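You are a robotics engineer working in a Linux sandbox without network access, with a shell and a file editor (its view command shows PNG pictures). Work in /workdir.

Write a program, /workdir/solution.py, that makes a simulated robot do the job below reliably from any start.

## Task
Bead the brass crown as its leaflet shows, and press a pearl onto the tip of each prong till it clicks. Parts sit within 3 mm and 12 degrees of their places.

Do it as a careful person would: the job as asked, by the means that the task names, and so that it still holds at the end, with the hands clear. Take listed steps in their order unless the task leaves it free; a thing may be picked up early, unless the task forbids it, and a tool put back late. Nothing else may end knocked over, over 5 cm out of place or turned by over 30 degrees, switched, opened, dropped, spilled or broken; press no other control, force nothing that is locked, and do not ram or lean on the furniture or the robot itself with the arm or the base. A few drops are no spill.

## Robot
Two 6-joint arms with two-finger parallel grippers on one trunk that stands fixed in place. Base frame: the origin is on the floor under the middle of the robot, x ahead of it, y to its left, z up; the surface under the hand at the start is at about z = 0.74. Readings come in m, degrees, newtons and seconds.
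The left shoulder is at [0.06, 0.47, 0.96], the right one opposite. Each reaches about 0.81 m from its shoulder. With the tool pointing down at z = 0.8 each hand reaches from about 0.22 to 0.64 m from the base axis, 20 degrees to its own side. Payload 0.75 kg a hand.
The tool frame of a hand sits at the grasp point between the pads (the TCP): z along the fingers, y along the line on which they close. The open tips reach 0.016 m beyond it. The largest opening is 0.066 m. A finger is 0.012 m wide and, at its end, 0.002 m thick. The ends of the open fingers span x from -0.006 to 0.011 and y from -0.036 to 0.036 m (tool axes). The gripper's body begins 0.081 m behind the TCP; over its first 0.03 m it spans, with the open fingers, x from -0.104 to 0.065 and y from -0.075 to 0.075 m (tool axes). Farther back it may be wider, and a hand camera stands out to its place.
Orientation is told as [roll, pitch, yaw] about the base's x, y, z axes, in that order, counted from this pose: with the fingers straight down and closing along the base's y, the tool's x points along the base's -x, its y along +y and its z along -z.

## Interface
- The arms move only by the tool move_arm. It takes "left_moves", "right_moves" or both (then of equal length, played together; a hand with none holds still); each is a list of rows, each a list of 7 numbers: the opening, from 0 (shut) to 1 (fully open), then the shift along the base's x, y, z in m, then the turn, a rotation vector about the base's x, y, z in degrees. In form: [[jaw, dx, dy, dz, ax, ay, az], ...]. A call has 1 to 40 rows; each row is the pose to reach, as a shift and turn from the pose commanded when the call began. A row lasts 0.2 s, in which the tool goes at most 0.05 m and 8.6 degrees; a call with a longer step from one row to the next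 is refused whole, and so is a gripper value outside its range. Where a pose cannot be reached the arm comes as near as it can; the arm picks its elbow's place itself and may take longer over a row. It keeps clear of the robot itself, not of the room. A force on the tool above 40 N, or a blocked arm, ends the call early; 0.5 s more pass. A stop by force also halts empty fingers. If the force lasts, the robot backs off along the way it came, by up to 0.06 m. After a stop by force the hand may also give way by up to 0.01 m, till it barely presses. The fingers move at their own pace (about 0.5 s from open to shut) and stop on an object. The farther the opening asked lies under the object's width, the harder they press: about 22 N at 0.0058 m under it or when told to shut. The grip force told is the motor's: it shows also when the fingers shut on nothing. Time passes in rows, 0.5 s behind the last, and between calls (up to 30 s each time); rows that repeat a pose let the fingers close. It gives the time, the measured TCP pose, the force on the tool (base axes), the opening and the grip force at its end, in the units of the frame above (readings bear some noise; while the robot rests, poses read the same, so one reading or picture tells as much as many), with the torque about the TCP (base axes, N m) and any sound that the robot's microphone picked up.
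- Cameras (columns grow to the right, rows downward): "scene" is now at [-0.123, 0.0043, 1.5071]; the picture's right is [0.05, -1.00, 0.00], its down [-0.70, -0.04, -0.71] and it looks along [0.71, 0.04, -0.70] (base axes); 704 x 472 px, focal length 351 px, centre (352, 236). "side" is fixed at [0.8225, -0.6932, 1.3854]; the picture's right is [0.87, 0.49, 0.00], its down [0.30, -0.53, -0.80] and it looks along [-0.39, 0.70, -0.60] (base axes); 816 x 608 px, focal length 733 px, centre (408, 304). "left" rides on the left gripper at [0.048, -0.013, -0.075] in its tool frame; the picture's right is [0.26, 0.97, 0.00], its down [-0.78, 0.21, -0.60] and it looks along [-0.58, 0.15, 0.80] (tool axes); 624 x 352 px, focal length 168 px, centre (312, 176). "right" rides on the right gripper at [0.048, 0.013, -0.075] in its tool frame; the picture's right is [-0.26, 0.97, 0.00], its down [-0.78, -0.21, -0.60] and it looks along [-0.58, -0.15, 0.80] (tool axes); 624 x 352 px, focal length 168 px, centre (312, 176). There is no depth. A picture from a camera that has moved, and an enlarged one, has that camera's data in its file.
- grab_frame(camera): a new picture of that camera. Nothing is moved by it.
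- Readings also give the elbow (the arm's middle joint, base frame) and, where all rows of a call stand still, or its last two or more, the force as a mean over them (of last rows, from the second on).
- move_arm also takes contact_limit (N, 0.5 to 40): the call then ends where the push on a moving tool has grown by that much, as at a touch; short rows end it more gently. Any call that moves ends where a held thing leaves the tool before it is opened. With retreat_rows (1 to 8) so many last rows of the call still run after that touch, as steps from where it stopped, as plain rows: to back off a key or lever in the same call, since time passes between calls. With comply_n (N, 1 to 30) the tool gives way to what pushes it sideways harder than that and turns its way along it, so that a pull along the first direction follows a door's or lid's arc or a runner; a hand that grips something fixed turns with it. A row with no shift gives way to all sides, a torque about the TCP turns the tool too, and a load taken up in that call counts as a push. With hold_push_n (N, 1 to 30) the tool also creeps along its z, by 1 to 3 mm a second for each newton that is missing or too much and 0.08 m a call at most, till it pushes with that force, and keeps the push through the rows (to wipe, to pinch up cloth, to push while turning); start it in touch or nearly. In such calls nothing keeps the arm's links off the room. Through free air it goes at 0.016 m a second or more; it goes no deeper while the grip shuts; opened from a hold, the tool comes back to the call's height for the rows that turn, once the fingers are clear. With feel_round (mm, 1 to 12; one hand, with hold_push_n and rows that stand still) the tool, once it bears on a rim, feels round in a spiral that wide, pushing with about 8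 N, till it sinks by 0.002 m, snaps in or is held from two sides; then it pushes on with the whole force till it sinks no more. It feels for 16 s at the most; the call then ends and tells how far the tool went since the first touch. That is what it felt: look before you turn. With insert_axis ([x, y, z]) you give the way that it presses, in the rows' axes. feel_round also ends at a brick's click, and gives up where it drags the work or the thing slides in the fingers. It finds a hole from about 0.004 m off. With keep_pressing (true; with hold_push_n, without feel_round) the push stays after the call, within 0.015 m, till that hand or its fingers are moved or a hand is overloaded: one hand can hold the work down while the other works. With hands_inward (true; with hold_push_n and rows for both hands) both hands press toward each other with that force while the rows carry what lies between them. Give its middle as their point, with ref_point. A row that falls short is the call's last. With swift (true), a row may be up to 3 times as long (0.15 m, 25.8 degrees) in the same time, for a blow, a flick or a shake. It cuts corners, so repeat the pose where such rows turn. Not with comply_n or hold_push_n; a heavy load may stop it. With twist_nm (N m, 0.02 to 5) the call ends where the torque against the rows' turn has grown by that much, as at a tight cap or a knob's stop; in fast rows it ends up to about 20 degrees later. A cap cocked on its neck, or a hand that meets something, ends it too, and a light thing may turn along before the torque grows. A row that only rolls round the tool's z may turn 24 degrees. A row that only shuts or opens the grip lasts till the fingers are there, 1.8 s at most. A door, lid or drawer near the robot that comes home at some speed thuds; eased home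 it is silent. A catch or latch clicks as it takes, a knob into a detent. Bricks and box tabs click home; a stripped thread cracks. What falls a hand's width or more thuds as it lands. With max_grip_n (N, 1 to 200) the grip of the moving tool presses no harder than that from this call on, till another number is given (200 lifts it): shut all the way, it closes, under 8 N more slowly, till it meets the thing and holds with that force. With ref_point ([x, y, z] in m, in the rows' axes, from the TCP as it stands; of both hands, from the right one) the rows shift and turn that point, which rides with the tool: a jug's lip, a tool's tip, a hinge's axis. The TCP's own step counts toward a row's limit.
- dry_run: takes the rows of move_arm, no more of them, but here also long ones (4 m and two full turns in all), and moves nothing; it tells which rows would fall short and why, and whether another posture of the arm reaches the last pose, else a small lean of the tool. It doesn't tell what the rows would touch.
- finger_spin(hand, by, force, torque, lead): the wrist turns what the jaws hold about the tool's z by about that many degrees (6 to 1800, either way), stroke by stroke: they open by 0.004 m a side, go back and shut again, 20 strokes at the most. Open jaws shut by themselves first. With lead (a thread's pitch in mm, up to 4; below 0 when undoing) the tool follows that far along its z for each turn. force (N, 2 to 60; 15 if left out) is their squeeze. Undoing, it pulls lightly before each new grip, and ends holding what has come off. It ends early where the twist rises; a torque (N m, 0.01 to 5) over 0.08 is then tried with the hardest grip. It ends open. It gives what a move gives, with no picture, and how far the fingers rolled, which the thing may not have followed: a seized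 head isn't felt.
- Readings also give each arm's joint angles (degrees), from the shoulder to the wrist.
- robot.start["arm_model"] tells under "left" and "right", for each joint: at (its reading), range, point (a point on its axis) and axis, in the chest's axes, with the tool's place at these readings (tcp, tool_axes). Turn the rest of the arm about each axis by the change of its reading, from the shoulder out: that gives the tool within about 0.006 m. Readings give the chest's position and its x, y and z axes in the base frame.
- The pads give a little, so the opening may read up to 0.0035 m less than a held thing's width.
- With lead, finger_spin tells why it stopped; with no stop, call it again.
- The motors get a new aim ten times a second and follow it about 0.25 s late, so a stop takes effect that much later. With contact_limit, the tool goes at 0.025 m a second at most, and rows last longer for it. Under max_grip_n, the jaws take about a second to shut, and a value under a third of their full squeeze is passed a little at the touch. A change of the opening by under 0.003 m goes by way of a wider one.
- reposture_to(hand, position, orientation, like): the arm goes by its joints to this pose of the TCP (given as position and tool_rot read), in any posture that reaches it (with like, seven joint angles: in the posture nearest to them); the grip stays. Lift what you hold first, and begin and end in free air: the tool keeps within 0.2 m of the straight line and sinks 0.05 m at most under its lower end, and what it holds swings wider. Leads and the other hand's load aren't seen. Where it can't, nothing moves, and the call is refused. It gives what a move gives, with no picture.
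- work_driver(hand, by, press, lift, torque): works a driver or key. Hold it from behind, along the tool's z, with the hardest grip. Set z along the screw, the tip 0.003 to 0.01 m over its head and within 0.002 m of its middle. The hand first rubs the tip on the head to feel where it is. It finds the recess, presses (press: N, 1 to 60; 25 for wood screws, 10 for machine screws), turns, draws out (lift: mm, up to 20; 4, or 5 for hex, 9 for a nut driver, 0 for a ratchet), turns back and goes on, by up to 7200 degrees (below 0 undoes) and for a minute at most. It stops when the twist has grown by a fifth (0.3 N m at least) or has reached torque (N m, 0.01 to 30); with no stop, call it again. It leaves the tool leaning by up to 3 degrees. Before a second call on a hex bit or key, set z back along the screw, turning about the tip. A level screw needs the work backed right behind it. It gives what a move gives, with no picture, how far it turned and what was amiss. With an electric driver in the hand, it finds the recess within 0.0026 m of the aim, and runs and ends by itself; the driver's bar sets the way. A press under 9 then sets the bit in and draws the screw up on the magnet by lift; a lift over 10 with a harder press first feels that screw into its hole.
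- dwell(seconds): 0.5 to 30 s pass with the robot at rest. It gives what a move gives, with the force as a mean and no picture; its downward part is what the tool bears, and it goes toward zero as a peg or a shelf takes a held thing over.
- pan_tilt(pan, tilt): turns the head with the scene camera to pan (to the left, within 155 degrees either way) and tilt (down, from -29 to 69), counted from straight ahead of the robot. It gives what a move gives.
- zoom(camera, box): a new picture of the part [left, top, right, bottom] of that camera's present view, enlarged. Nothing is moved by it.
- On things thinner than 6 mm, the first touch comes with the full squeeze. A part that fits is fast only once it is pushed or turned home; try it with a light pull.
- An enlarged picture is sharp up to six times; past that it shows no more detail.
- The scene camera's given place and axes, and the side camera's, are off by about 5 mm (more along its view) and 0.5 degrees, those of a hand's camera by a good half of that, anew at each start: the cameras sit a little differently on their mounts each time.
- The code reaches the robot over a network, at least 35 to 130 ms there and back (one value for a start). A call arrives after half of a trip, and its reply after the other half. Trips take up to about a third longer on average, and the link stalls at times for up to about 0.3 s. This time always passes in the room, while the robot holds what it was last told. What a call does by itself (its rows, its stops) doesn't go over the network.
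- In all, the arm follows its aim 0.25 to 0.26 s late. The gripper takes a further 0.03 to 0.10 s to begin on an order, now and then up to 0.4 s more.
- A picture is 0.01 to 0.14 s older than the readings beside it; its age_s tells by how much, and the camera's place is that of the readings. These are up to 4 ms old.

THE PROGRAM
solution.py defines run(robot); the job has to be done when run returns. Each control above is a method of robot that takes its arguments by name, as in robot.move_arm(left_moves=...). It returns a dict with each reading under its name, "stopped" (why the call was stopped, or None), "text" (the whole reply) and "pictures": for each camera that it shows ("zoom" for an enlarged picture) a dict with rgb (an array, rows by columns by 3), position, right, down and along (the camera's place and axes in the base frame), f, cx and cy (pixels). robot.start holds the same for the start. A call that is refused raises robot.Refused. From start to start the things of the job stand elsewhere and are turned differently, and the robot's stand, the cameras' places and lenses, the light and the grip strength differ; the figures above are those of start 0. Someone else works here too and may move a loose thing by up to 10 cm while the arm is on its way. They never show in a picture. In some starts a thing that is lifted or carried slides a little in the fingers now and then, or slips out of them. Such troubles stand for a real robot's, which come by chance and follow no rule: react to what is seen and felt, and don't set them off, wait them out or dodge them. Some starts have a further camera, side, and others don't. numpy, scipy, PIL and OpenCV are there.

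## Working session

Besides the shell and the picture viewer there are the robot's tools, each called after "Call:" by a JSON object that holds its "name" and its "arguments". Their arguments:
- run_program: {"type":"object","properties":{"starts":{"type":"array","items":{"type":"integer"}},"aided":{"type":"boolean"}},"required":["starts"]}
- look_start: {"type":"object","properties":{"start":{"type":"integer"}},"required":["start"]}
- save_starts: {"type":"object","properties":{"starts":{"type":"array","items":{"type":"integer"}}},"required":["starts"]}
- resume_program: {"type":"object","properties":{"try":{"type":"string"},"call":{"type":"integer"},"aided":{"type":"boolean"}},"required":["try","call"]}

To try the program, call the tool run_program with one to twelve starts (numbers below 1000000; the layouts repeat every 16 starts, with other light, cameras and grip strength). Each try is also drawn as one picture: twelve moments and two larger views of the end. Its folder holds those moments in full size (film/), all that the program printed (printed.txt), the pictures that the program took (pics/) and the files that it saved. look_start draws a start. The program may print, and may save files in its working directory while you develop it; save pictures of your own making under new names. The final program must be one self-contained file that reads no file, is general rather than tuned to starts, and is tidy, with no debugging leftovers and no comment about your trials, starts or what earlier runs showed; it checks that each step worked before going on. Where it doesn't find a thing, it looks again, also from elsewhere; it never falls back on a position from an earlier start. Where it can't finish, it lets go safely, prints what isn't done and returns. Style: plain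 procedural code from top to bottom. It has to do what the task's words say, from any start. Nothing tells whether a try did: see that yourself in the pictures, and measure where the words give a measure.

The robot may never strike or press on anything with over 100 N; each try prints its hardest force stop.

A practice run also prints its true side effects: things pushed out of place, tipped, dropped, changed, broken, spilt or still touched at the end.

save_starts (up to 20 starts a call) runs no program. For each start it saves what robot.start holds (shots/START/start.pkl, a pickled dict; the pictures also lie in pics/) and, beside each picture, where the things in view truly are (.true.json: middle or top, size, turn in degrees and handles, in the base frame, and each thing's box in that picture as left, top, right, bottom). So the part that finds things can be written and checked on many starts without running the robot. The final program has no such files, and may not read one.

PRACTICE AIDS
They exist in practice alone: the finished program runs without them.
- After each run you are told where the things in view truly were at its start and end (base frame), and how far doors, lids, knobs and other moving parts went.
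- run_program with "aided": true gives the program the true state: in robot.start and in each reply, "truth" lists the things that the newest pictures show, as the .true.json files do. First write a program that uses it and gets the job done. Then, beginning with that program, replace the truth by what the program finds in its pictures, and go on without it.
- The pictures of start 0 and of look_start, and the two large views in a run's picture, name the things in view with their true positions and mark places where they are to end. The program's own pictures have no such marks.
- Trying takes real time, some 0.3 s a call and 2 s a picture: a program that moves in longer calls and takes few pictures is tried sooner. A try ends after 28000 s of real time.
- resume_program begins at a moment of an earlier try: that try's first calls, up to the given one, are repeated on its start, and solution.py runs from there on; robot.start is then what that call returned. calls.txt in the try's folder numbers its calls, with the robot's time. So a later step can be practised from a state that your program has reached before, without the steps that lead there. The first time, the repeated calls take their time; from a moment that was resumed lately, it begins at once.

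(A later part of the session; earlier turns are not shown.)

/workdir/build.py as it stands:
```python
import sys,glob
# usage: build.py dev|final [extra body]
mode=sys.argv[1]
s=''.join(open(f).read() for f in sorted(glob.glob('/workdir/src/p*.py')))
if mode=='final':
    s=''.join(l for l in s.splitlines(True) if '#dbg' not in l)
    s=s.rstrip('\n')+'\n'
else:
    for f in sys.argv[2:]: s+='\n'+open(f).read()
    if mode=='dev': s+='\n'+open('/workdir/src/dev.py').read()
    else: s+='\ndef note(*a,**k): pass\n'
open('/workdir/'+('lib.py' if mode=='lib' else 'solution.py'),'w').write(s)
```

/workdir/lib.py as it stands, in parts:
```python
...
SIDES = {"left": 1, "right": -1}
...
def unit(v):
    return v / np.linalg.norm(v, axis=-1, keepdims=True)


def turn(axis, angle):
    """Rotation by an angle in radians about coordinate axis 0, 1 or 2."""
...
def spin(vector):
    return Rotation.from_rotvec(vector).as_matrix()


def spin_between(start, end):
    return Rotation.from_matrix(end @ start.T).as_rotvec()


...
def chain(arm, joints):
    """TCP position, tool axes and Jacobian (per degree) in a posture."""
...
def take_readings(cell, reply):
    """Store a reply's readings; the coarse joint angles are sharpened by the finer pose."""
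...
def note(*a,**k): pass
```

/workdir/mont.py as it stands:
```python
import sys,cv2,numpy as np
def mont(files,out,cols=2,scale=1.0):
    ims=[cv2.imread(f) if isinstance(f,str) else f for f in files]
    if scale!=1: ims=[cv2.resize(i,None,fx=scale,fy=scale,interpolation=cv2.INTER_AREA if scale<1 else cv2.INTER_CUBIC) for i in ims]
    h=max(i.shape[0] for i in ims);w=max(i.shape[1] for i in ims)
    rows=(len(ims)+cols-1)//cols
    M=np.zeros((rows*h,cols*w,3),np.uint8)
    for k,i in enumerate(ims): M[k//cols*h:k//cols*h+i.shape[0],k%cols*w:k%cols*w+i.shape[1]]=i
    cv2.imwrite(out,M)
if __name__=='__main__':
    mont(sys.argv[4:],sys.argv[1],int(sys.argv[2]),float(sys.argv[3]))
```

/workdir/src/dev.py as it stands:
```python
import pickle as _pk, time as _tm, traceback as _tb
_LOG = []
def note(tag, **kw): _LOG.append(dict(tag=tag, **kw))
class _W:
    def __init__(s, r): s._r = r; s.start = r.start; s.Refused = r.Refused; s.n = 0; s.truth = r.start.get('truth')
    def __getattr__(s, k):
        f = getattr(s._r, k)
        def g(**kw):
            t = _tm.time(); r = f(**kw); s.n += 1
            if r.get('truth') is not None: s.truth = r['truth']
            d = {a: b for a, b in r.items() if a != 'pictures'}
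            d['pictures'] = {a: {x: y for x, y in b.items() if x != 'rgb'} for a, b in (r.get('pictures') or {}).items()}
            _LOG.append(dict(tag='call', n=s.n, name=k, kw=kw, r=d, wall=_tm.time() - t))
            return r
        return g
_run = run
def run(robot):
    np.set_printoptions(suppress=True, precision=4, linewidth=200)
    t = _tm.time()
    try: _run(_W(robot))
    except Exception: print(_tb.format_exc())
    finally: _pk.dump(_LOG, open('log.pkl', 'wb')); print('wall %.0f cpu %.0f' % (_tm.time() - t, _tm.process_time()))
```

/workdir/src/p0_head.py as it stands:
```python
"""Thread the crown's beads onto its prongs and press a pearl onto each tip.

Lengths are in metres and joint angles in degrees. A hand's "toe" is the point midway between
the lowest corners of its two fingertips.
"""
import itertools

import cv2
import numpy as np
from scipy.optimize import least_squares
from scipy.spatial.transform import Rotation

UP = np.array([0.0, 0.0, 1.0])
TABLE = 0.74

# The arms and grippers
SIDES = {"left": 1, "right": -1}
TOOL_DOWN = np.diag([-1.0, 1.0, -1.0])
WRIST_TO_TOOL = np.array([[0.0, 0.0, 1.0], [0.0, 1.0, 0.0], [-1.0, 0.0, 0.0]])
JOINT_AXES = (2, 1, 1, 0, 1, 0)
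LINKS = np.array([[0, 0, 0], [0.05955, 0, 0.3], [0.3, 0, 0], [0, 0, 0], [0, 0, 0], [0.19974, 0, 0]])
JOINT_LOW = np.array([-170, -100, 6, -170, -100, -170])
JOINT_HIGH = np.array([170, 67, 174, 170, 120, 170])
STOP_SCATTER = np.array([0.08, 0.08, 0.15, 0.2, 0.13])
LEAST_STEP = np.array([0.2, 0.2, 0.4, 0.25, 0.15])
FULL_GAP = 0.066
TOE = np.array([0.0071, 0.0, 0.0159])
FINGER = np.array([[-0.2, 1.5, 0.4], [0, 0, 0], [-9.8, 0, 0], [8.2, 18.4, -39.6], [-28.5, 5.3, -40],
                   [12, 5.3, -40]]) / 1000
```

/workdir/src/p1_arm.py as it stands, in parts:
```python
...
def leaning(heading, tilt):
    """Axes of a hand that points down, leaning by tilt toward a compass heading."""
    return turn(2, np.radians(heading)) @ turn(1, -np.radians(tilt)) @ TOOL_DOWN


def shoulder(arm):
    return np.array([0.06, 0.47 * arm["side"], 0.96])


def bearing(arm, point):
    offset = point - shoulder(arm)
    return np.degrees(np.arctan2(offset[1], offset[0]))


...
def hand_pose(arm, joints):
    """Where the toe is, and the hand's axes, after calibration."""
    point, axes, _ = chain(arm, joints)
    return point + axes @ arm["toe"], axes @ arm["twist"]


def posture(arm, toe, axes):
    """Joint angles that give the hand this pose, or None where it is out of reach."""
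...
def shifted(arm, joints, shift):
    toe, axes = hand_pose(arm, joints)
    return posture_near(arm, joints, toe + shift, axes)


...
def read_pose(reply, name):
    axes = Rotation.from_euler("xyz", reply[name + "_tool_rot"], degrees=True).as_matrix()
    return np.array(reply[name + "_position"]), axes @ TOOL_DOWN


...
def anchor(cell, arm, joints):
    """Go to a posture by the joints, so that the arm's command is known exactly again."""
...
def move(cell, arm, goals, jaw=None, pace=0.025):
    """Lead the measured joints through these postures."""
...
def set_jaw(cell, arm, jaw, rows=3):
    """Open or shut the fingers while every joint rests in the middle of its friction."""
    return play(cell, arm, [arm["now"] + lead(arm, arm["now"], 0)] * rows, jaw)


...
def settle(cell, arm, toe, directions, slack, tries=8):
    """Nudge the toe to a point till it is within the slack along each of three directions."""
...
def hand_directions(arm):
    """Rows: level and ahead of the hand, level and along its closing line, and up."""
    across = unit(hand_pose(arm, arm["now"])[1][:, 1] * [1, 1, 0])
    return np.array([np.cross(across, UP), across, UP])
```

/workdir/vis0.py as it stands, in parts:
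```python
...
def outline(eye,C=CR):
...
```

```bash
cd /workdir; cat >> src/p0_head.py <<'E'
# The crown, in its own axes: x away from the tall prong, z up from the tops of the cups
CUP_HEIGHT = 0.040
RING = 0.076
PRONG_ANGLES = np.radians(180 + 27 * np.arange(-3, 4))
CUPS = RING * np.c_[np.cos(PRONG_ANGLES), np.sin(PRONG_ANGLES), np.zeros(7)]
PRONG_LENGTHS = np.array([23, 23, 27, 53, 27, 23, 23]) / 1000

# The parts: their radius at heights above their underside, in millimetres
PROFILES = {
    "blue": ([0, 1, 3, 5, 7.5, 10, 12, 14, 15], [4.0, 5.3, 6.8, 7.5, 7.8, 7.5, 6.8, 5.3, 4.0]),
    "green": ([0, 1, 3, 5, 7.5, 10, 12, 14, 15], [4.0, 5.3, 6.8, 7.5, 7.8, 7.5, 6.8, 5.3, 4.0]),
    "red": ([0, 1.3, 3.8, 6.3, 9.5, 12.7, 15.2, 17.7, 19], [4.5, 6.2, 8.0, 8.9, 9.3, 8.9, 8.0, 6.2, 4.5]),
    "yellow": ([0, 0.7, 2.2, 3.7, 5.5, 7.3, 8.8, 10.3, 11], [4.5, 5.8, 7.3, 8.0, 8.3, 8.0, 7.3, 5.8, 4.5]),
    "pearl": ([0, 1, 3, 6, 9, 11, 12.5, 13.5, 14], [5.3, 6.2, 7.4, 8.0, 7.4, 6.2, 4.7, 2.8, 0.5]),
}

E
cat > src/p2_vision.py <<'E'
# ---------------------------------------------------------------- pictures

def picture_axes(picture):
    u, _, v = np.linalg.svd(np.array([picture["right"], picture["down"], picture["along"]]).T)
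    return u @ v


def camera(cell, name):
    """The calibrated pose and the lens of a camera as it stands now."""
    if name == "scene":
        return dict(cell["head"])
    arm = cell["arms"][name]
    point, axes, _ = chain(arm, arm["now"])
    return dict(arm["optics"], eye=point + axes @ arm["eye"], axes=axes @ arm["lens"])


def project(view, points):
    local = (points - view["eye"]) @ view["axes"]
    return view["f"] * local[..., :2] / np.maximum(local[..., 2:], 1e-3) + view["centre"]


def pixels_per_mm(view, points):
    return view["f"] / np.maximum((points - view["eye"]) @ view["axes"][:, 2], 1e-3) / 1000


def onto_level(view, pixels, height):
    """Where the rays through these pixels meet a level plane."""
    flat = (pixels - view["centre"]) / view["f"]
    rays = np.concatenate([flat, np.ones_like(flat[..., :1])], axis=-1) @ view["axes"].T
    return view["eye"] + rays * (height - view["eye"][2]) / np.minimum(rays[..., 2:], -1e-3)


def snap(cell, name, points, margin):
    """An enlarged picture that shows these points with a margin around them."""
    whole = camera(cell, name)
    points = np.reshape(points, (-1, 3))
    pixels, pad = project(whole, points), 1000 * margin * pixels_per_mm(whole, points)[:, None]
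    low, high, size = (pixels - pad).min(0), (pixels + pad).max(0), 2 * whole["centre"]
    span = size * np.clip(((high - low) / size).max(), 1 / 6, 1)
    low = np.clip((low + high - span) / 2, 0, size - span)
    reply = cell["robot"].zoom(camera=name, box=np.r_[low, low + span].tolist())
    take_readings(cell, reply)
    picture = reply["pictures"]["zoom"]
    view = dict(camera(cell, name), rgb=picture["rgb"], f=picture["f"],
                centre=np.array([picture["cx"], picture["cy"]]))
    note("snap", name=name, view=dict(view), truth=reply.get("truth"), arm=dict(cell["arms"].get(name, {})), n=cell["robot"].n)  #dbg
    return prepared(view)


def ramp(values, low, high):
    return np.clip((values - low) / (high - low), 0, 1)


def prepared(view):
    """Add a smoothed picture, and maps of how much each pixel looks like each colour."""
    smooth = cv2.GaussianBlur(view["rgb"].astype(np.float32), (0, 0), 0.7)
    hue, sat, val = cv2.split(cv2.cvtColor(smooth / 255, cv2.COLOR_RGB2HSV))

    def tint(middle, half, soft):
        return ramp(-np.abs((hue - middle + 180) % 360 - 180), -half - soft, -half)

    view["smooth"] = smooth
    view["hidden"] = np.zeros(hue.shape, np.float32)
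    view["maps"] = {
        "brass": np.maximum(tint(49, 13, 6) * ramp(sat + 0.25 * ramp(val, 0.9, 1), 0.27, 0.42),
                            tint(55, 15, 10) * ramp(val, 0.96, 0.99)),
        "red": tint(356, 12, 8) * ramp(sat, 0.38, 0.55),
        "green": tint(142, 26, 14) * ramp(sat, 0.3, 0.45),
        "blue": tint(220, 15, 10) * ramp(sat, 0.35, 0.55),
        "yellow": tint(52, 10, 8) * ramp(sat, 0.3, 0.5),
        "white": ramp(-sat, -0.36, -0.2) * ramp(val, 0.3, 0.45),
        "finger": ramp(-val, -0.55, -0.4) * ramp(-sat, -0.4, -0.25),
    }
    view["maps"]["pearl"] = view["maps"]["white"]
    return view


def sample(image, pixels):
    pixels = (pixels - 0.5).astype(np.float32)
    return cv2.remap(image, pixels[..., 0], pixels[..., 1], cv2.INTER_LINEAR, borderMode=cv2.BORDER_REPLICATE)


def in_sight(view, pixels):
    height, width = view["hidden"].shape
    inside = np.all((pixels > 3) & (pixels < [width - 3, height - 3]), axis=-1)
    return inside & (sample(view["hidden"], pixels[None])[0] < 0.1)


def hide(view, body):
    """Mark the pixels of a convex body, so that no other outline is sought there."""
    hull = cv2.convexHull(project(view, body).clip(-5000, 5000).astype(np.int32))
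    cv2.fillConvexPoly(view["hidden"], hull, 1.0)
    cv2.polylines(view["hidden"], [hull], True, 1.0, 7)


# ---------------------------------------------------------------- models and their outlines

def silhouette(view, body, pose, count):
    """Points along the outline of a convex body, and their outward normals in the picture."""
    pixels = project(view, body @ pose[0].T + pose[1])
    ring = cv2.convexHull(pixels.astype(np.float32), returnPoints=False)[:, 0]
    ring = np.r_[ring, ring[0]]
    sides = np.diff(pixels[ring], axis=0)
    run = np.r_[0, np.cumsum(np.linalg.norm(sides, axis=1))]
    marks = (np.arange(count) + 0.5) / count * run[-1]
    points = np.column_stack([np.interp(marks, run, body[ring, k]) for k in range(3)])
    return points, unit(sides[np.searchsorted(run, marks) - 1][:, ::-1] * [1, -1])


def part_body(kind):
    """Points on a part's surface, counted from the middle of its underside."""
    heights, radii = np.array(PROFILES[kind]) / 1000
    angles = np.radians(np.arange(0, 360, 10))
    return np.column_stack([np.outer(radii, np.cos(angles)).ravel(), np.outer(radii, np.sin(angles)).ravel(),
                            np.repeat(heights, len(angles))])


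def part_height(kind):
    return PROFILES[kind][0][-1] / 1000


def part_radius(kind):
    return max(PROFILES[kind][1]) / 1000


def part_outline(view, pose, kind):
    points, normals = silhouette(view, part_body(kind), pose, 72)
    return points, normals, np.full(len(points), kind)


def finger_bodies(gap):
    return [(FINGER + [0, gap / 2, 0]) * [1, side, 1] for side in (1, -1)]


def finger_outline(view, pose, gap):
    points, normals = map(np.vstack, zip(*[silhouette(view, body, pose, 220) for body in finger_bodies(gap)]))
    near = points[:, 2] > -0.016
    return points[near], normals[near], np.full(near.sum(), "finger")


def crown_outline(view, pose, _=None):
    """Points on the edges of the crown's gems, band, cups and prongs."""
    eye = (view["eye"] - pose[1]) @ pose[0]
    pieces = []

    def add(points, outward, across, colour):
        pieces.append((points, outward, np.cross(outward, across), np.full(len(points), colour)))

    circle = np.radians(np.arange(0, 360, 30))
    for gem in range(72):
        out = -np.array([np.cos(np.radians(5 * gem)), np.sin(np.radians(5 * gem)), 0])
        middle = 0.07586 * out - 0.01494 * UP
        sight = unit(eye - middle)
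        if sight @ out > 0.35:
            side = unit(np.cross(sight, UP))
            rim = np.outer(np.cos(circle), side) + np.outer(np.sin(circle), np.cross(sight, side))
            foot = 0.985 * unit(rim - np.outer(rim @ out, out)) + 0.172 * out
            edge = np.where((rim @ out > 0.172)[:, None], rim, foot)
            add(middle + 0.00215 * edge, rim, sight, ("red", "white", "green", "white")[gem % 4])
    angles = np.radians(np.arange(0, 360, 2.5))
    out = np.c_[np.cos(angles), np.sin(angles), 0 * angles]
    out = out[np.abs(angles[:, None] - PRONG_ANGLES).min(1) > 0.13]
    facing = (unit((eye - RING * out)[:, :2]) * out[:, :2]).sum(1)
    add(0.07536 * out[facing > 0.3] - 0.0029 * UP, -out[facing > 0.3], UP, "brass")
    add(0.07623 * out[facing < -0.15] - 0.0029 * UP, out[facing < -0.15], UP, "brass")
    for cup, length in zip(CUPS, PRONG_LENGTHS):
        sight = unit(eye - cup)
        side = unit(np.cross(sight, UP))
        shaft = cup + np.outer(np.arange(0.007, length - 0.002, 0.0017), UP)
        for sign in (1, -1):
            add(shaft + sign * 0.0012 * side, np.tile(sign * side, (len(shaft), 1)), sight, "brass")
        add(np.tile(cup + (length - 0.00015) * UP, (2, 1)), np.tile(UP, (2, 1)), sight, "brass")
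        arc = np.radians([-70, -55, -40, 40, 55, 70])
        rim = np.outer(np.cos(arc), np.cross(side, UP)) + np.outer(np.sin(arc), side)
        add(cup + 0.00575 * rim, rim, UP, "brass")
    points, outward, along, colours = map(np.concatenate, zip(*pieces))

    def in_picture(direction):
        return np.subtract(*project(view, np.array([points + 1e-4 * direction, points]) @ pose[0].T + pose[1]))

    normals = unit(in_picture(along)[:, ::-1] * [1, -1])
    return points, normals * np.sign((normals * in_picture(outward)).sum(1))[:, None], colours


# ---------------------------------------------------------------- fitting models to pictures

def slide(view, outline, detail, pose, reach):
    """Slide a model across the picture to where its colours match best. Gives pose and score."""
    points, normals, colours = outline(view, pose, detail)
    points = points @ pose[0].T + pose[1]
    pixels, scale = project(view, points), pixels_per_mm(view, points)
    step = max(1, round(0.6 * np.median(scale)))
    span = int(1000 * reach * np.median(scale) / step)
    height, width = np.array(view["hidden"].shape) // step
    scores = 0
    for colour in set(colours):
        seen = (view["maps"][colour] * (1 - view["hidden"]))[:height * step, :width * step]
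        seen = cv2.GaussianBlur(cv2.resize(seen, (width, height), interpolation=cv2.INTER_AREA), (0, 0), 0.7)
        stencil = np.zeros((height + 2 * span, width + 2 * span), np.float32)
        for sign in (1, -1):
            spots = (pixels - sign * normals * scale[:, None])[colours == colour] // step + span
            spots = spots[np.all((spots >= 0) & (spots < stencil.shape[::-1]), axis=1)].astype(int)
            np.add.at(stencil, (spots[:, 1], spots[:, 0]), sign)
        scores = scores + cv2.matchTemplate(np.pad(seen, 2 * span, mode="edge"), stencil, cv2.TM_CCORR)
    row, column = np.unravel_index(scores.argmax(), scores.shape)
    shift = np.array([column - span, row - span, 0]) * step / np.median(scale) / 1000
    return (pose[0], pose[1] + view["axes"] @ shift), scores.max() / len(points)


def find_edges(view, pixels, normals, colours, reach):
    """Seek each outline point's edge along its normal. Gives the edges and which were found."""
    offsets = np.arange(-reach - 4, reach + 4.01, 0.5)
    lines = pixels[:, None] + normals[:, None] * offsets[:, None]
    shades = sample(view["smooth"], lines)
    likeness = np.zeros(lines.shape[:2], np.float32)
    for colour in set(colours):
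        likeness[colours == colour] = sample(view["maps"][colour], lines[colours == colour])
    contrast = np.linalg.norm(shades[:, 9:-7] - shades[:, 7:-9], axis=2)
    fall = (likeness[:, 2:-14] + likeness[:, 4:-12] - likeness[:, 12:-4] - likeness[:, 14:-2]) / 2
    offsets = offsets[8:-8]
    scores = contrast * ramp(fall, 0.15, 0.6) * np.exp(-0.5 * (offsets / (reach + 1))**2)
    each = np.arange(len(pixels))
    window = np.clip(scores.argmax(1), 2, len(offsets) - 3)[:, None] + np.arange(-2, 3)
    peak = np.clip(window[each, contrast[each[:, None], window].argmax(1)], 1, len(offsets) - 2)
    before, top, after = (contrast[each, peak + k] for k in (-1, 0, 1))
    between = np.clip(0.5 * (before - after) / np.minimum(before - 2 * top + after, -1e-6), -1, 1)
    edges = pixels + normals * (offsets[peak] + 0.5 * between)[:, None]
    return edges, (scores.max(1) > 4) & (top >= before) & (top >= after) & in_sight(view, edges)


def fit(view, outline, detail, pose, free_turn, reaches=(2.5, 1.8, 1.2, 0.8, 0.6)):
    """Draw a model onto the edges next to it, seeking them within so many millimetres.

    free_turn (degrees) is about how far it may turn. Gives the pose, the number of outline
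    points that lie on an edge, and the number that are in sight.
    """
    first = pose
    for reach in reaches:
        points, normals, colours = outline(view, pose, detail)
        placed = points @ pose[0].T + pose[1]
        pixels, scale = project(view, placed), np.median(pixels_per_mm(view, placed))
        edges, found = find_edges(view, pixels, normals, colours, max(2, round(reach * scale)))
        if found.sum() < 12:
            return pose, 0, len(points)
        middle = placed[found].mean(0)
        turned = spin_between(first[0], pose[0])

        def misfit(x):
            moved = (placed[found] - middle) @ spin(x[:3]).T + middle + x[3:]
            return np.r_[((project(view, moved) - edges[found]) * normals[found]).sum(1), 50 * x[3:]]

        x, noise = np.zeros(6), max(0.45, 0.2 * reach * scale)
        slopes = np.column_stack([misfit(d) - misfit(x) for d in 1e-6 * np.eye(6)]) / 1e-6
        hold = np.eye(3, 6) / np.radians(free_turn)
        for _ in range(6):
            errors = misfit(x)
            weights = 1 / np.sqrt(1 + (errors / noise)**2)
            x = x - np.linalg.lstsq(np.vstack([slopes * weights[:, None], hold]),
                                    np.r_[errors * weights, hold[:, :3] @ (x[:3] + turned)], rcond=None)[0]
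        pose = spin(x[:3]) @ pose[0], spin(x[:3]) @ (pose[1] - middle) + middle + x[3:]
    good = np.abs(misfit(x)[:-3]) < max(1.0, 0.15 * scale)
    view["fit"] = dict(pixels=pixels, edges=edges[found], good=good, errors=misfit(x)[:-3])  #dbg
    return pose, int(good.sum()), int(in_sight(view, pixels).sum())


E
sed -i '/^from scipy.optimize/d' src/p0_head.py
cat > tools.py <<'E'
from lib import *
import pickle,json
from mont import mont
np.set_printoptions(suppress=True,precision=4,linewidth=200)
def load(f): return pickle.load(open(f if f.endswith('.pkl') else f'/workdir/runs/{f}/log.pkl','rb'))
def old(p): return prepared(dict(rgb=p['rgb'],f=p['f'],centre=np.array([p['cx'],p['cy']]),eye=np.array(p['position']),axes=picture_axes(p)))
def draw(view,im=None,k=2):
    if im is None: im=cv2.resize(view['rgb'][...,::-1],None,fx=k,fy=k,interpolation=cv2.INTER_CUBIC)
    d=view.pop('fit',None)
    if d:
        for p in d['pixels']:
            if np.abs(p).max()<5000: cv2.circle(im,tuple((p*k).astype(int)),1,(255,0,0),-1)
        for p,g in zip(d['edges'],d['good']): cv2.circle(im,tuple((p*k).astype(int)),1,(255,0,255) if g else (0,0,0),-1)
    return im
E
python3 build.py lib; cat > an9.py <<'E'
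from tools import *
import kin,time
ims=[]
for st in (0,2,3,5):
    for e in load(f'006_start{st}'):
        if 'pic' in e and e['tag']=='fingers':
            h=e['cam'];v=old(e['pic']);P,R=kin.pose(e['state'],h);gap=e['state'][h+'_finger_gap']
            t=time.time();p,sc=slide(v,finger_outline,gap,(R,P+R@TOE),.012)
            p,g,n=fit(v,finger_outline,gap,p,.3,(4,2.5,1.5,1,.6,.4))
            print(st,h,gap,round(sc,2),g,n,(p[1]-P)@R*1e3-TOE*1e3,np.degrees(spin_between(R,p[0]))@R,np.median(np.abs(v['fit']['errors'])).round(2),round(time.time()-t,2));ims.append(draw(v,k=1))
mont(ims[:4],'pics/m.png',2)
for e in load('005_start1'):
    if 'pic' in e and e['tag']=='crown':
        v=old(e['pic']);t=time.time();p,sc=slide(v,crown_outline,None,(np.eye(3),np.array([.577,-.044,.78])),.016);p,g,n=fit(v,crown_outline,None,p,5);print(round(sc,2),g,n,p[1],np.degrees(spin_between(np.eye(3),p[0])),time.time()-t)
E
python3 an9.py
```

```text
0 left 0.0661 0.61 115 123 [-2.0341  4.3168  2.0813] [-0.0018  0.0683  0.3369] 0.28 0.04
0 left 0.0261 0.76 96 116 [-2.3169  4.4404  3.0619] [-0.2735 -0.1041  0.1994] 0.36 0.04
0 right 0.0659 0.75 106 117 [ 0.1563  1.0187 -2.8826] [-0.0483 -0.0944 -0.1437] 0.22 0.03
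0 right 0.0262 0.9 94 112 [-0.6118  0.5644 -1.1793] [ 0.1776 -0.2903 -0.1398] 0.35 0.04
2 left 0.066 0.9 107 126 [ 3.1189 -0.1606  2.6966] [0.1411 0.1386 0.2652] 0.34 0.03
2 left 0.0263 0.88 94 119 [3.39   0.2443 5.457 ] [ 0.1202 -0.01    0.4861] 0.53 0.04
2 right 0.0658 0.61 86 109 [ 6.5291 -1.7579 -1.7326] [-0.2226  0.1199 -0.0164] 0.35 0.03
2 right 0.026 0.82 93 119 [ 7.0962 -2.0112 -0.3509] [-0.3034 -0.0336 -0.3639] 0.67 0.04
3 left 0.0659 0.78 108 123 [-1.6294  1.5922  2.0132] [0.0563 0.1446 0.2779] 0.25 0.03
3 left 0.0261 0.83 99 121 [-2.1424  1.8622  3.3993] [-0.1815 -0.0802  0.2548] 0.36 0.04
3 right 0.0658 0.9 112 127 [0.8573 1.7252 1.0431] [-0.0447  0.1344 -0.37  ] 0.28 0.03
3 right 0.0261 0.93 103 127 [0.6798 1.2045 2.5987] [ 0.0126 -0.2346 -0.4796] 0.41 0.04
5 left 0.0658 0.73 116 126 [-4.1395 -2.335   2.2877] [0.0196 0.0562 0.2723] 0.22 0.03
5 left 0.026 0.83 102 118 [-3.8774 -1.6916  2.9534] [-0.2219 -0.1259  0.307 ] 0.32 0.04
5 right 0.066 0.91 113 121 [ 0.8608  0.8918 -0.1743] [-0.0367  0.196  -0.1692] 0.24 0.04
5 right 0.0259 0.93 104 123 [0.945  0.7262 0.6487] [ 0.083  -0.0826 -0.2831] 0.38 0.04
0.18 233 261 [ 0.5639 -0.0447  0.7749] [ 1.0103  0.6223 -2.3286] 0.22756004333496094
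0.14 381 473 [ 0.5672 -0.0371  0.7718] [ 2.4249  0.7475 -1.4825] 0.15249991416931152
0.11 154 490 [ 0.5706 -0.0394  0.7727] [ 1.6413  0.662  -0.4474] 0.09706735610961914
0.19 417 518 [ 0.5698 -0.0399  0.7766] [ 2.1835  0.8062 -2.0068] 0.150970458984375
0.19 265 308 [ 0.5725 -0.048   0.7839] [ 2.3107  0.3691 -2.5553] 0.14401769638061523
0.18 301 420 [ 0.5734 -0.044   0.7881] [ 2.6275  0.3303 -2.2743] 0.10209035873413086
0.15 140 276 [ 0.5726 -0.0408  0.7831] [ 2.3403 -0.009  -2.3033] 0.08713960647583008
0.15 227 282 [ 0.5674 -0.045   0.7827] [ 2.6844  0.7751 -2.4716] 0.10159420967102051
```

```bash
cd /workdir; cat > src/p3_setup.py <<'E'
# ---------------------------------------------------------------- getting ready

def optics(picture):
    return dict(f=picture["f"], centre=np.array([picture["cx"], picture["cy"]]))


def new_arm(start, name):
    point, axes = read_pose(start, name)
    picture = start["pictures"][name]
    return dict(name=name, side=SIDES[name], jaw=1.0, toe=TOE, twist=np.eye(3), optics=optics(picture),
                eye=axes.T @ (picture["position"] - point), lens=axes.T @ picture_axes(picture))


def rest_posture(arm):
    return posture(arm, np.array([0.3, 0.47 * arm["side"], 0.95]), leaning(0, 5))


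def aim_head(cell):
    cell["robot"].pan_tilt(pan=0, tilt=48)
    picture = cell["robot"].grab_frame(camera="scene")["pictures"]["scene"]
    cell["head"] = dict(optics(picture), eye=np.array(picture["position"]), axes=picture_axes(picture))


def calibrate_fingers(cell, arm):
    """Find where the fingertips truly are in the hand's own picture."""
    toe, axes = hand_pose(arm, arm["now"])
    view = snap(cell, arm["name"], [toe + side * 0.034 * axes[:, 1] for side in (1, -1)], 0.016)
    point, tool, _ = chain(arm, arm["now"])
    pose, _ = slide(view, finger_outline, arm["gap"], (tool @ arm["twist"], point + tool @ arm["toe"]), 0.012)
    pose, good, seen = fit(view, finger_outline, arm["gap"], pose, 0.2, (4, 2.5, 1.5, 1, 0.6, 0.4))
    print("fingers", arm["name"], good, seen, tool.T @ (pose[1] - point) - TOE)  #dbg
    if good < max(50, 0.5 * seen):
        return False
    arm["toe"], arm["twist"] = tool.T @ (pose[1] - point), tool.T @ pose[0]
    return True


E
cat > expA.py <<'E'
def run(robot):
    cell=dict(robot=robot,arms={n:new_arm(robot.start,n) for n in SIDES})
    take_readings(cell,robot.start)
    for arm in cell['arms'].values(): anchor(cell,arm,rest_posture(arm))
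    aim_head(cell);truth=robot.truth;note('truth',truth=truth)
    r=robot.zoom(camera='scene',box=[300,150,400,250]);print(list(r),r['pictures']['zoom']['rgb'].shape)
    for y in(.38,0,-.38): snap(cell,'scene',[[.28,y-.2,.74],[.28,y+.2,.74],[.78,y-.2,.76],[.78,y+.2,.76]],0)
    v=snap(cell,'scene',[[.57,.0,.77]],.17)
    snap(cell,'scene',[[.72,0,.88]],.16)
    best=max((slide(v,crown_outline,None,(turn(2,np.radians(a)),np.array([.57,0,.78])),.13) for a in range(-24,25,4)),key=lambda x:x[1])
    crown,g,n=fit(v,crown_outline,None,best[0],3);c=onto_level(v,project(v,crown[1]),.78);print('crown',best[1],g,n,crown[1],c,np.degrees(spin_between(np.eye(3),crown[0])))
    note('crown',pose=crown,c=c)
    for arm in cell['arms'].values():
        calibrate_fingers(cell,arm)
        d=unit((c-shoulder(arm))*[1,1,0]);p=c-d*.09+UP*.075
        q=posture(arm,p,leaning(bearing(arm,p),35));move(cell,arm,[q])
        snap(cell,arm['name'],c+RING*np.c_[np.cos(np.arange(12)*.52),np.sin(np.arange(12)*.52),np.zeros(12)],.02)
        set_jaw(cell,arm,.5)
        done=[];k=0
        for t in truth:
            kind=t['name'].split()[0];p=np.array(t['centre']);p[2]=t['foot_top_z'][0]+.03
            if kind not in PROFILES or kind in done or np.linalg.norm((p-c)[:2])<.14 or k>=(4 if arm['side']>0 else 2): continue
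            ax=leaning(bearing(arm,p),38);q=posture(arm,p,ax)
            if q is None or ((p-c)[:2]@d[:2]>0 ): continue
            if kind!='pearl': done.append(kind)
            k+=1
            up=lambda q:shifted(arm,q,UP*(.88-hand_pose(arm,q)[0][2]))
            move(cell,arm,[up(arm['now']),up(q),q])
            settle(cell,arm,p,hand_directions(arm),(.001,.0005,.001))
            snap(cell,arm['name'],t['centre'],.022);note('part',t=t)
        move(cell,arm,[shifted(arm,arm['now'],UP*(.88-hand_pose(arm,arm['now'])[0][2])),rest_posture(arm)])
E
python3 build.py dev expA.py; python3 -c "import solution"
```

```text
(no output)
```

Call:
{"name": "run_program", "arguments": {"starts": [0], "aided": true}}

```text
start 0: the program ran to its end; ended at 82 s after 39 calls; force stops 0; side effects: none; picture: runs/008_start0/film.png
truly, at the start (base frame, m): blue crown bead middle [0.414, 0.231, 0.747], turned -51.0 degrees; green crown bead middle [0.465, 0.237, 0.747], turned 153.0 degrees; red crown bead middle [0.388, 0.153, 0.749], turned 123.0 degrees; green crown bead middle [0.602, 0.353, 0.747], turned 108.0 degrees; red crown bead middle [0.435, -0.115, 0.749], turned -16.0 degrees; yellow crown bead middle [0.458, 0.307, 0.745], turned -120.0 degrees; red crown bead middle [0.579, 0.165, 0.756], turned 46.0 degrees; green crown bead middle [0.661, 0.337, 0.747], turned 171.0 degrees; blue crown bead middle [0.457, 0.076, 0.747], turned 129.0 degrees; pearl middle [0.61, -0.303, 0.753], turned -147.0 degrees; pearl middle [0.528, -0.3, 0.753], turned 169.0 degrees; pearl middle [0.426, -0.294, 0.747], turned 79.0 degrees; pearl middle [0.654, -0.236, 0.753], turned -150.0 degrees; pearl middle [0.438, -0.249, 0.747], turned -5.0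 degrees; pearl middle [0.427, -0.159, 0.747], turned 171.0 degrees; pearl middle [0.416, -0.381, 0.747], turned 136.0 degrees
truly, at the end (base frame, m): blue crown bead middle [0.414, 0.231, 0.747], turned -51.0 degrees; green crown bead middle [0.465, 0.237, 0.747], turned 153.0 degrees; red crown bead middle [0.388, 0.153, 0.749], turned 123.0 degrees; green crown bead middle [0.602, 0.353, 0.747], turned 108.0 degrees; red crown bead middle [0.435, -0.115, 0.749], turned -16.0 degrees; yellow crown bead middle [0.458, 0.307, 0.745], turned -120.0 degrees; red crown bead middle [0.579, 0.165, 0.756], turned 47.0 degrees; green crown bead middle [0.661, 0.337, 0.747], turned 171.0 degrees; blue crown bead middle [0.457, 0.076, 0.747], turned 129.0 degrees; pearl middle [0.61, -0.303, 0.753], turned -147.0 degrees; pearl middle [0.528, -0.3, 0.753], turned 169.0 degrees; pearl middle [0.426, -0.294, 0.747], turned 79.0 degrees; pearl middle [0.654, -0.236, 0.753], turned -150.0 degrees; pearl middle [0.438, -0.249, 0.747], turned -5.0 degrees; pearl middle [0.427, -0.159, 0.747], turned 171.0 degrees; pearl middle [0.416, -0.381, 0.747], turned 136.0 degrees
['stopped', 'text', '4.72 times; it has an f, cx and cy of its own', 'truth', 'pictures'] (472, 704, 3)
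crown 0.42741317 464 570 [ 0.5662 -0.0589  0.7909] [ 0.5768 -0.0598  0.78  ] [-0.5265 -0.0918  0.0318]
fingers left 81 119 [-0.0029  0.0041  0.0023]
fingers right 114 120 [ 0.0007 -0.0003 -0.003 ]
wall 167 cpu 7
```

```bash
cd /workdir; cat > an10.py <<'E'
from tools import *
import sys
L=load(sys.argv[1]);ims=[];last=None
for e in L:
    if e['tag']=='call':
        last=e
    if e['tag']=='settle': print('   settle',e['attempt'],e['error']*1e3)
    if e['tag']=='play': print('play',len(e['aims']),'dq',(e['now']-e['before'][0]).round(2),'now-aim',(e['now']-e['aims'][-1]).round(2),'q5',e['now'][4].round(0))
    if e['tag']=='snap':
        v=e['view'];p=last['r']['pictures']['zoom']
        print('snap',e['name'],round(v['f']),(p['position']-v['eye'])*1e3,np.degrees(spin_between(v['axes'],picture_axes(p))),round(last['wall'],1));ims.append(v['rgb'][...,::-1].copy())
mont(ims[:5],'pics/m.png',2);mont(ims[5:],'pics/m2.png',2)
E
python3 build.py lib; python3 an10.py 008_start0
```

```text
snap scene 1176 [0. 0. 0.] [0. 0. 0.] 4.2
snap scene 1176 [0. 0. 0.] [0. 0. 0.] 4.6
snap scene 1176 [0. 0. 0.] [0. 0. 0.] 4.5
snap scene 1402 [0. 0. 0.] [0. 0. 0.] 4.7
snap scene 1516 [0. 0. 0.] [0. 0. 0.] 4.7
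snap left 619 [-0.9856  0.4107 -0.2669] [-0.0035 -0.0333  0.0915] 6.9
play 27 dq [ 46.11  64.   -62.38  -0.91 -31.99   1.  ] now-aim [-0.13  0.46  0.79 -0.18  0.57  0.01] q5 35.0
snap left 492 [-0.8441  1.0244 -0.3626] [-0.1417 -0.0427  0.1084] 5.8
play 3 dq [ 0.   -0.03 -0.01 -0.28 -0.11  0.11] now-aim [ 0.    1.22  0.46 -0.28  0.06  0.11] q5 35.0
play 26 dq [-11.44 -20.73  65.1    3.67 -47.2   -2.73] now-aim [-0.24  0.03 -0.04 -0.28  0.66  0.37] q5 -13.0
   settle 0 [ 1.2481 -0.5374  0.6319]
play 3 dq [ 0.01  0.02  0.01 -0.2  -0.2  -0.6 ] now-aim [ 0.01  0.7   0.31  0.84  0.57 -0.6 ] q5 -13.0
   settle 1 [ 0.7532 -0.361   0.3458]
snap left 866 [-0.7345  0.9329 -0.8508] [-0.0523 -0.0861 -0.0671] 3.5
play 21 dq [-4.15  3.94 -8.9   0.1   5.01  0.2 ] now-aim [-0.17  0.1  -0.   -1.42  0.51  1.13] q5 -8.0
   settle 0 [0.8892 0.5413 0.5486]
play 3 dq [ 0.01  0.08 -0.02  2.1  -0.3  -0.99] now-aim [ 0.01  0.86  0.3   0.79  0.39 -0.99] q5 -8.0
   settle 1 [ 0.2108 -0.4628  0.4712]
snap left 861 [-0.7195  0.5175 -0.3625] [-0.1375 -0.064   0.1516] 3.8
play 25 dq [14.08 -1.09  2.41 -1.89 -1.1   0.91] now-aim [-0.22  0.2  -0.12 -0.79  0.49  0.6 ] q5 -9.0
   settle 0 [ 0.3787 -0.1306  0.8561]
snap left 858 [-0.9213  1.1089 -0.7911] [-0.1226 -0.0058  0.1827] 5.4
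play 29 dq [-21.65  -2.61   5.79  -0.51  -3.     0.59] now-aim [-0.19  0.09 -0.1  -0.72  0.71  0.54] q5 -12.0
   settle 0 [1.0807 0.2018 0.8936]
play 3 dq [ 0.03  0.04 -0.02  2.11 -0.31 -1.59] now-aim [ 0.03  0.73  0.28  1.59  0.48 -1.59] q5 -12.0
   settle 1 [ 0.2437 -1.2802  0.4702]
play 3 dq [-0.01 -0.05  0.03 -3.   -0.01  0.8 ] now-aim [-0.01  0.63  0.33 -1.02  0.18  0.8 ] q5 -12.0
   settle 2 [0.0506 0.9517 0.0766]
play 3 dq [-0.03  0.04 -0.04  1.08 -0.09  0.08] now-aim [-0.03  0.73  0.25 -0.46  0.09  0.08] q5 -13.0
   settle 3 [-0.3135 -0.063   0.0507]
snap left 863 [-0.5759  0.5858 -0.6449] [-0.0899 -0.0615  0.2343] 3.3
play 21 dq [-21.93 -44.83  -1.16  -2.19  79.37   3.5 ] now-aim [ 0.22  0.78  0.21 -0.16 -0.33 -0.02] q5 67.0
snap right 633 [ 0.0914 -0.0383  0.1966] [-0.0227 -0.0006 -0.0626] 4.5
play 22 dq [ 38.49  51.28 -38.21  -0.19 -43.02   0.2 ] now-aim [-0.18  0.42  0.6   0.22  0.69 -0.3 ] q5 24.0
snap right 476 [-0.2797  1.0535  0.8531] [-0.0615  0.0118 -0.0441] 5.0
play 3 dq [ 0.01  0.04 -0.07 -0.4  -0.4   0.39] now-aim [ 0.01  1.11  0.36 -0.4  -0.23  0.39] q5 23.0
play 28 dq [ 23.74  34.09 -46.93   0.61  10.1   -0.49] now-aim [-0.03  0.39  0.17  0.13  0.38 -0.12] q5 33.0
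   settle 0 [0.459  0.1639 0.7913]
snap right 820 [-0.9322  1.4191  0.8602] [-0.0036 -0.004  -0.0395] 5.1
play 23 dq [-8.32 -7.5  15.6  -0.   -8.3   0.09] now-aim [-0.1   0.42  0.26  0.13 -0.   -0.04] q5 25.0
   settle 0 [0.2029 0.9208 1.4825]
play 3 dq [ 0.01 -0.02  0.04  0.3  -0.16  0.51] now-aim [ 0.01  1.31  0.49 -0.62  0.53  0.51] q5 25.0
   settle 1 [-0.1586  0.2634  1.1289]
play 3 dq [-0.01 -0.01 -0.02 -0.   -0.02 -0.  ] now-aim [-0.01  1.32  0.44 -0.    0.53 -0.  ] q5 25.0
   settle 2 [-0.3596  0.3604  0.8199]
snap right 818 [-0.9333  1.1315  0.8533] [-0.0142  0.0089 -0.0374] 3.7
play 37 dq [-53.82 -77.28  69.7   -0.68  41.32  -0.79] now-aim [ 0.19  0.94 -0.19  0.03  0.05 -0.11] q5 66.0
```

View /workdir/pics/m.png

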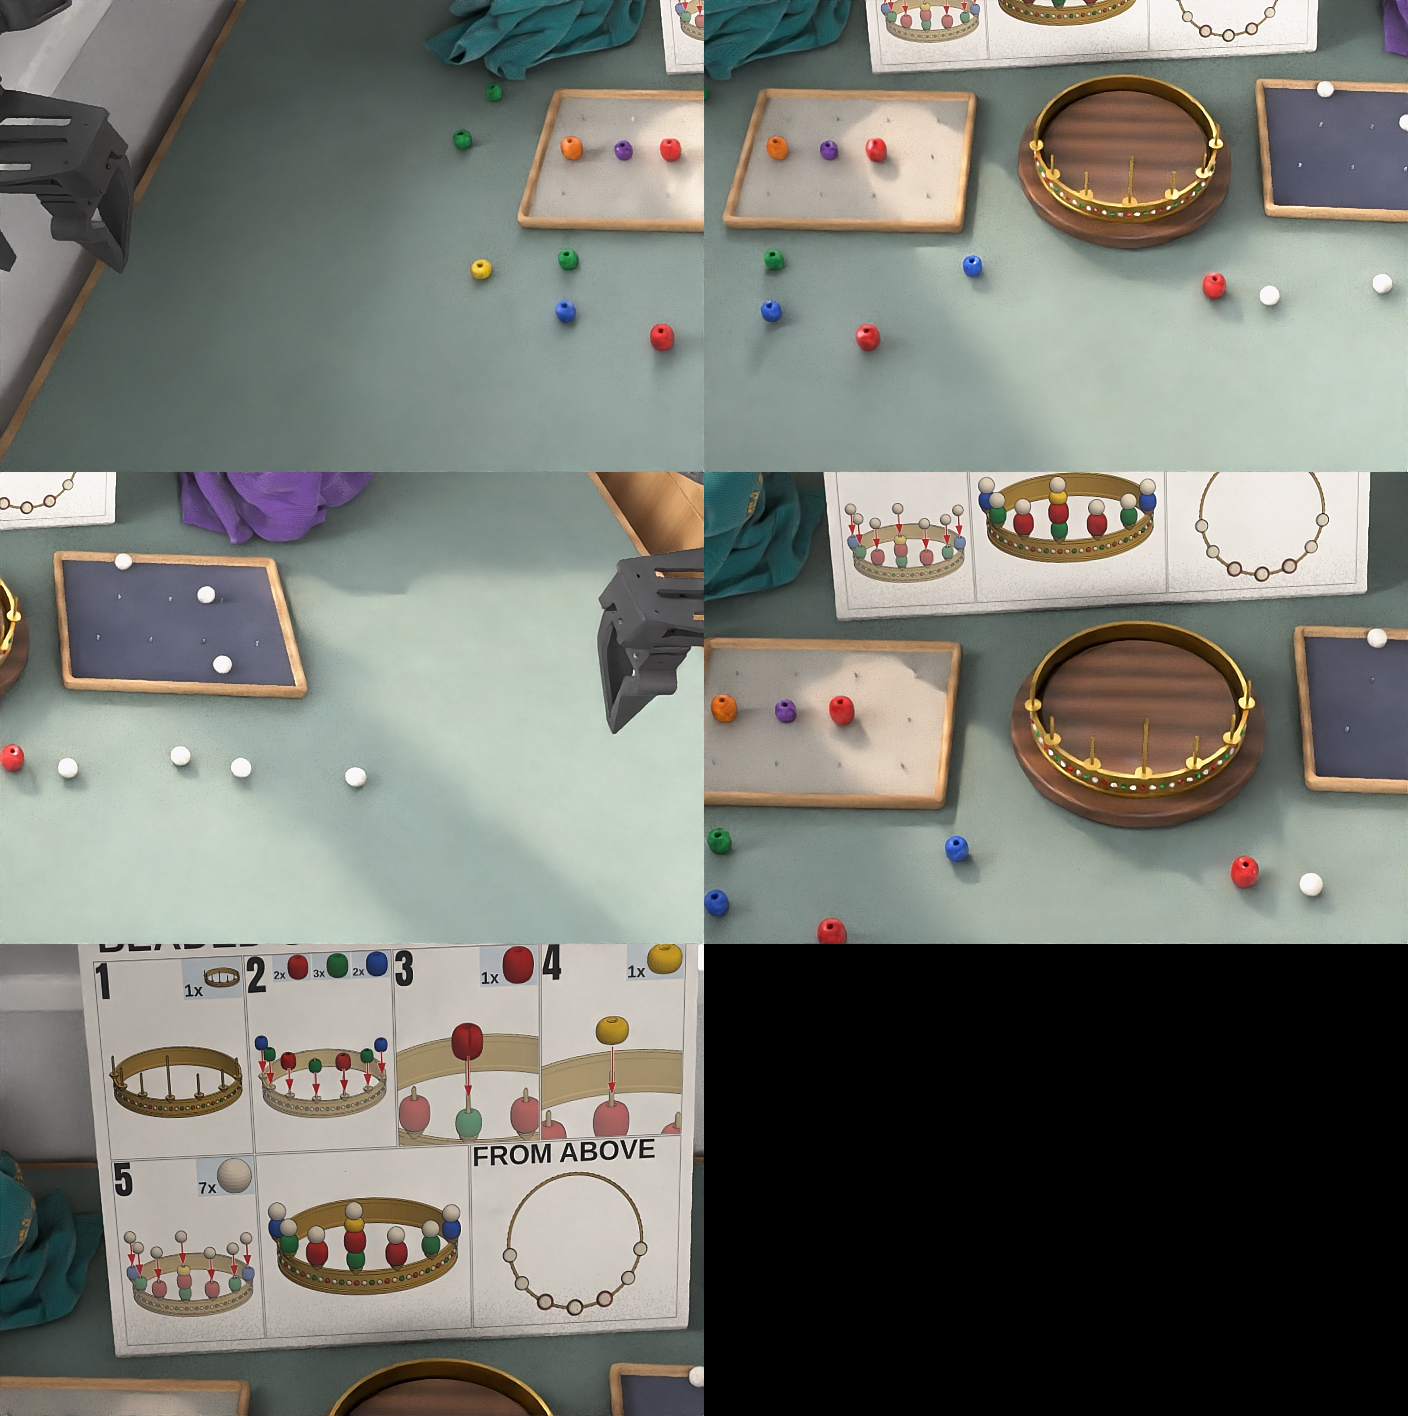

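View /workdir/pics/m2.png

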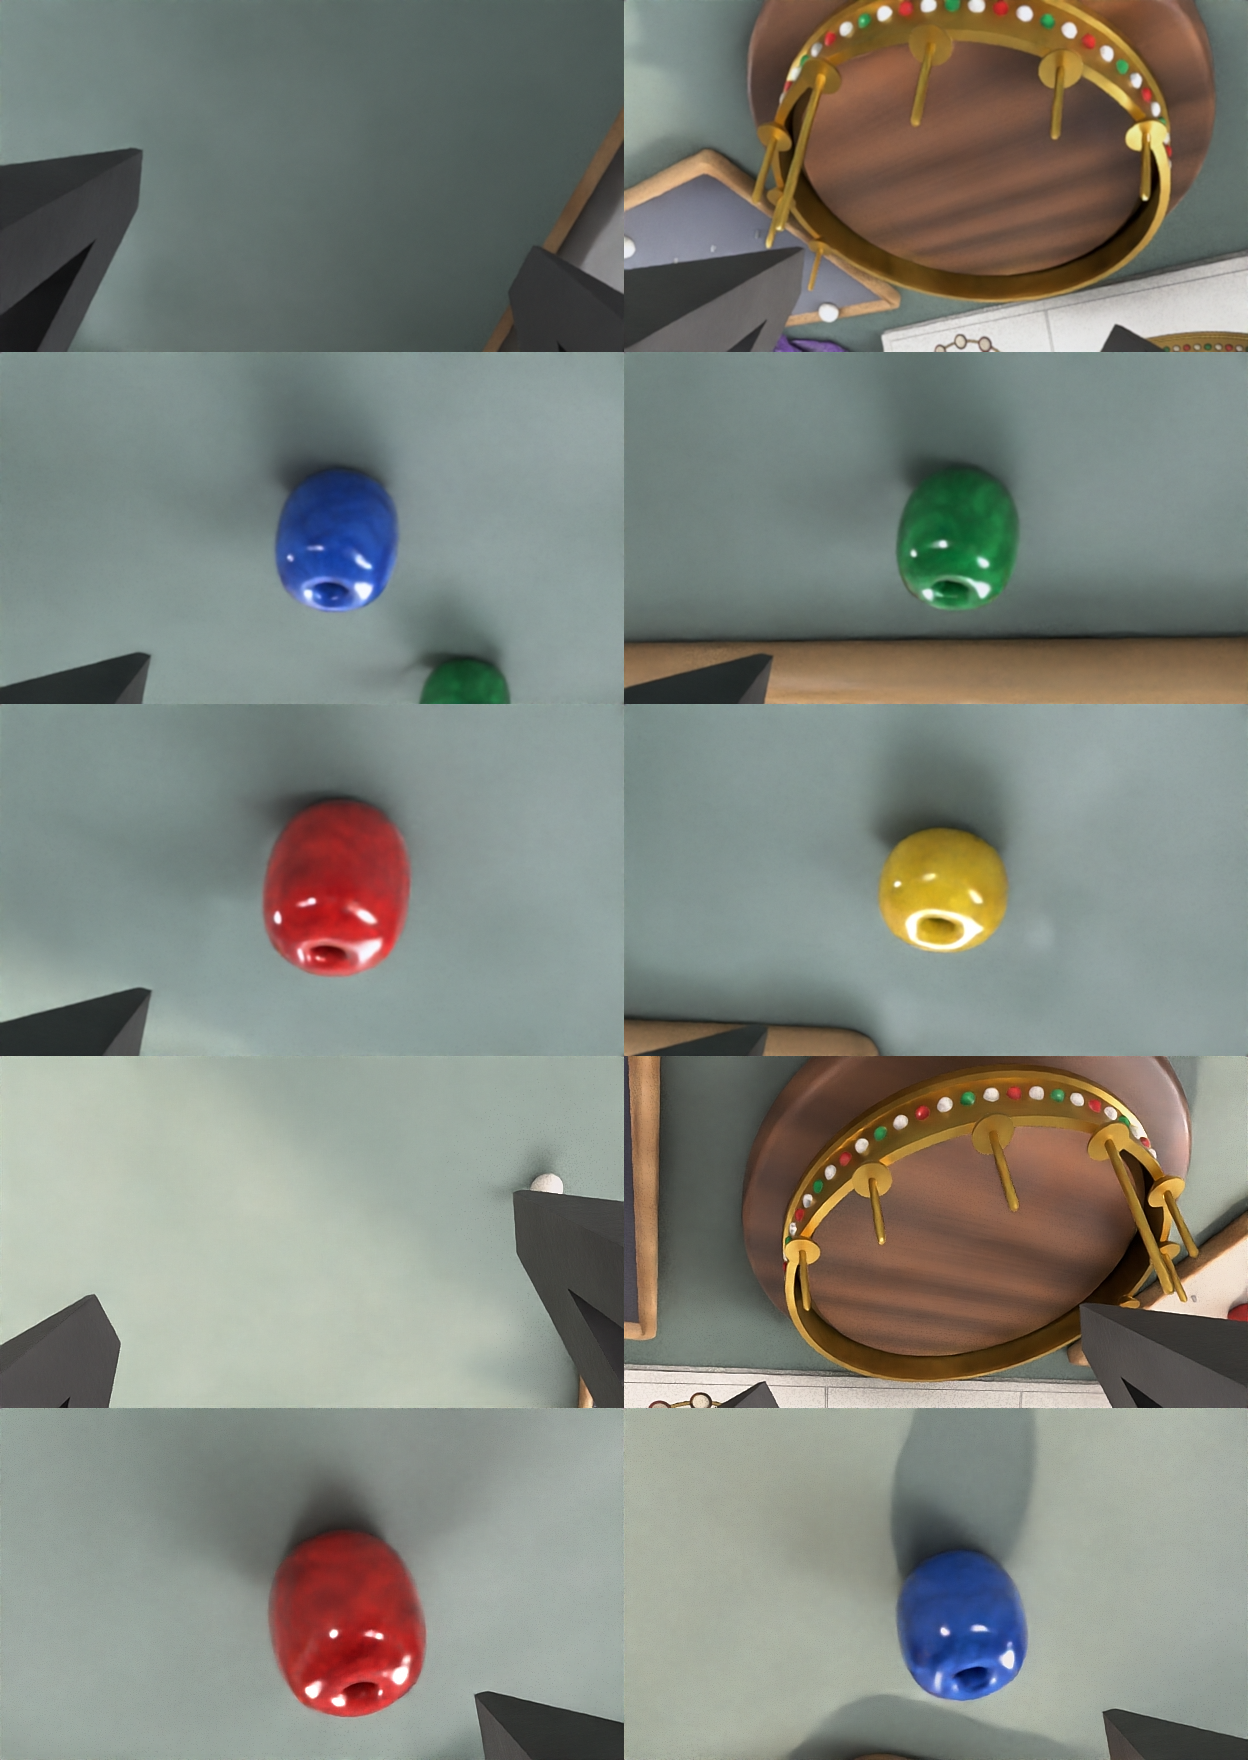

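```bash
cd /workdir; sed -i "/r=robot.zoom(camera='scene'/d" expA.py; sed -i "s/print('crown',best\[1\],g,n,crown\[1\],c,np.degrees(spin_between(np.eye(3),crown\[0\])))/pass/" expA.py; sed -i "s/done=\[\];k=0/done=['blue','red'] if robot.start['left_position'][0]*1e4%2<1 else ['green'];k=0/" expA.py; python3 build.py dev expA.py; python3 -c "import solution"
```

```text
(no output)
```

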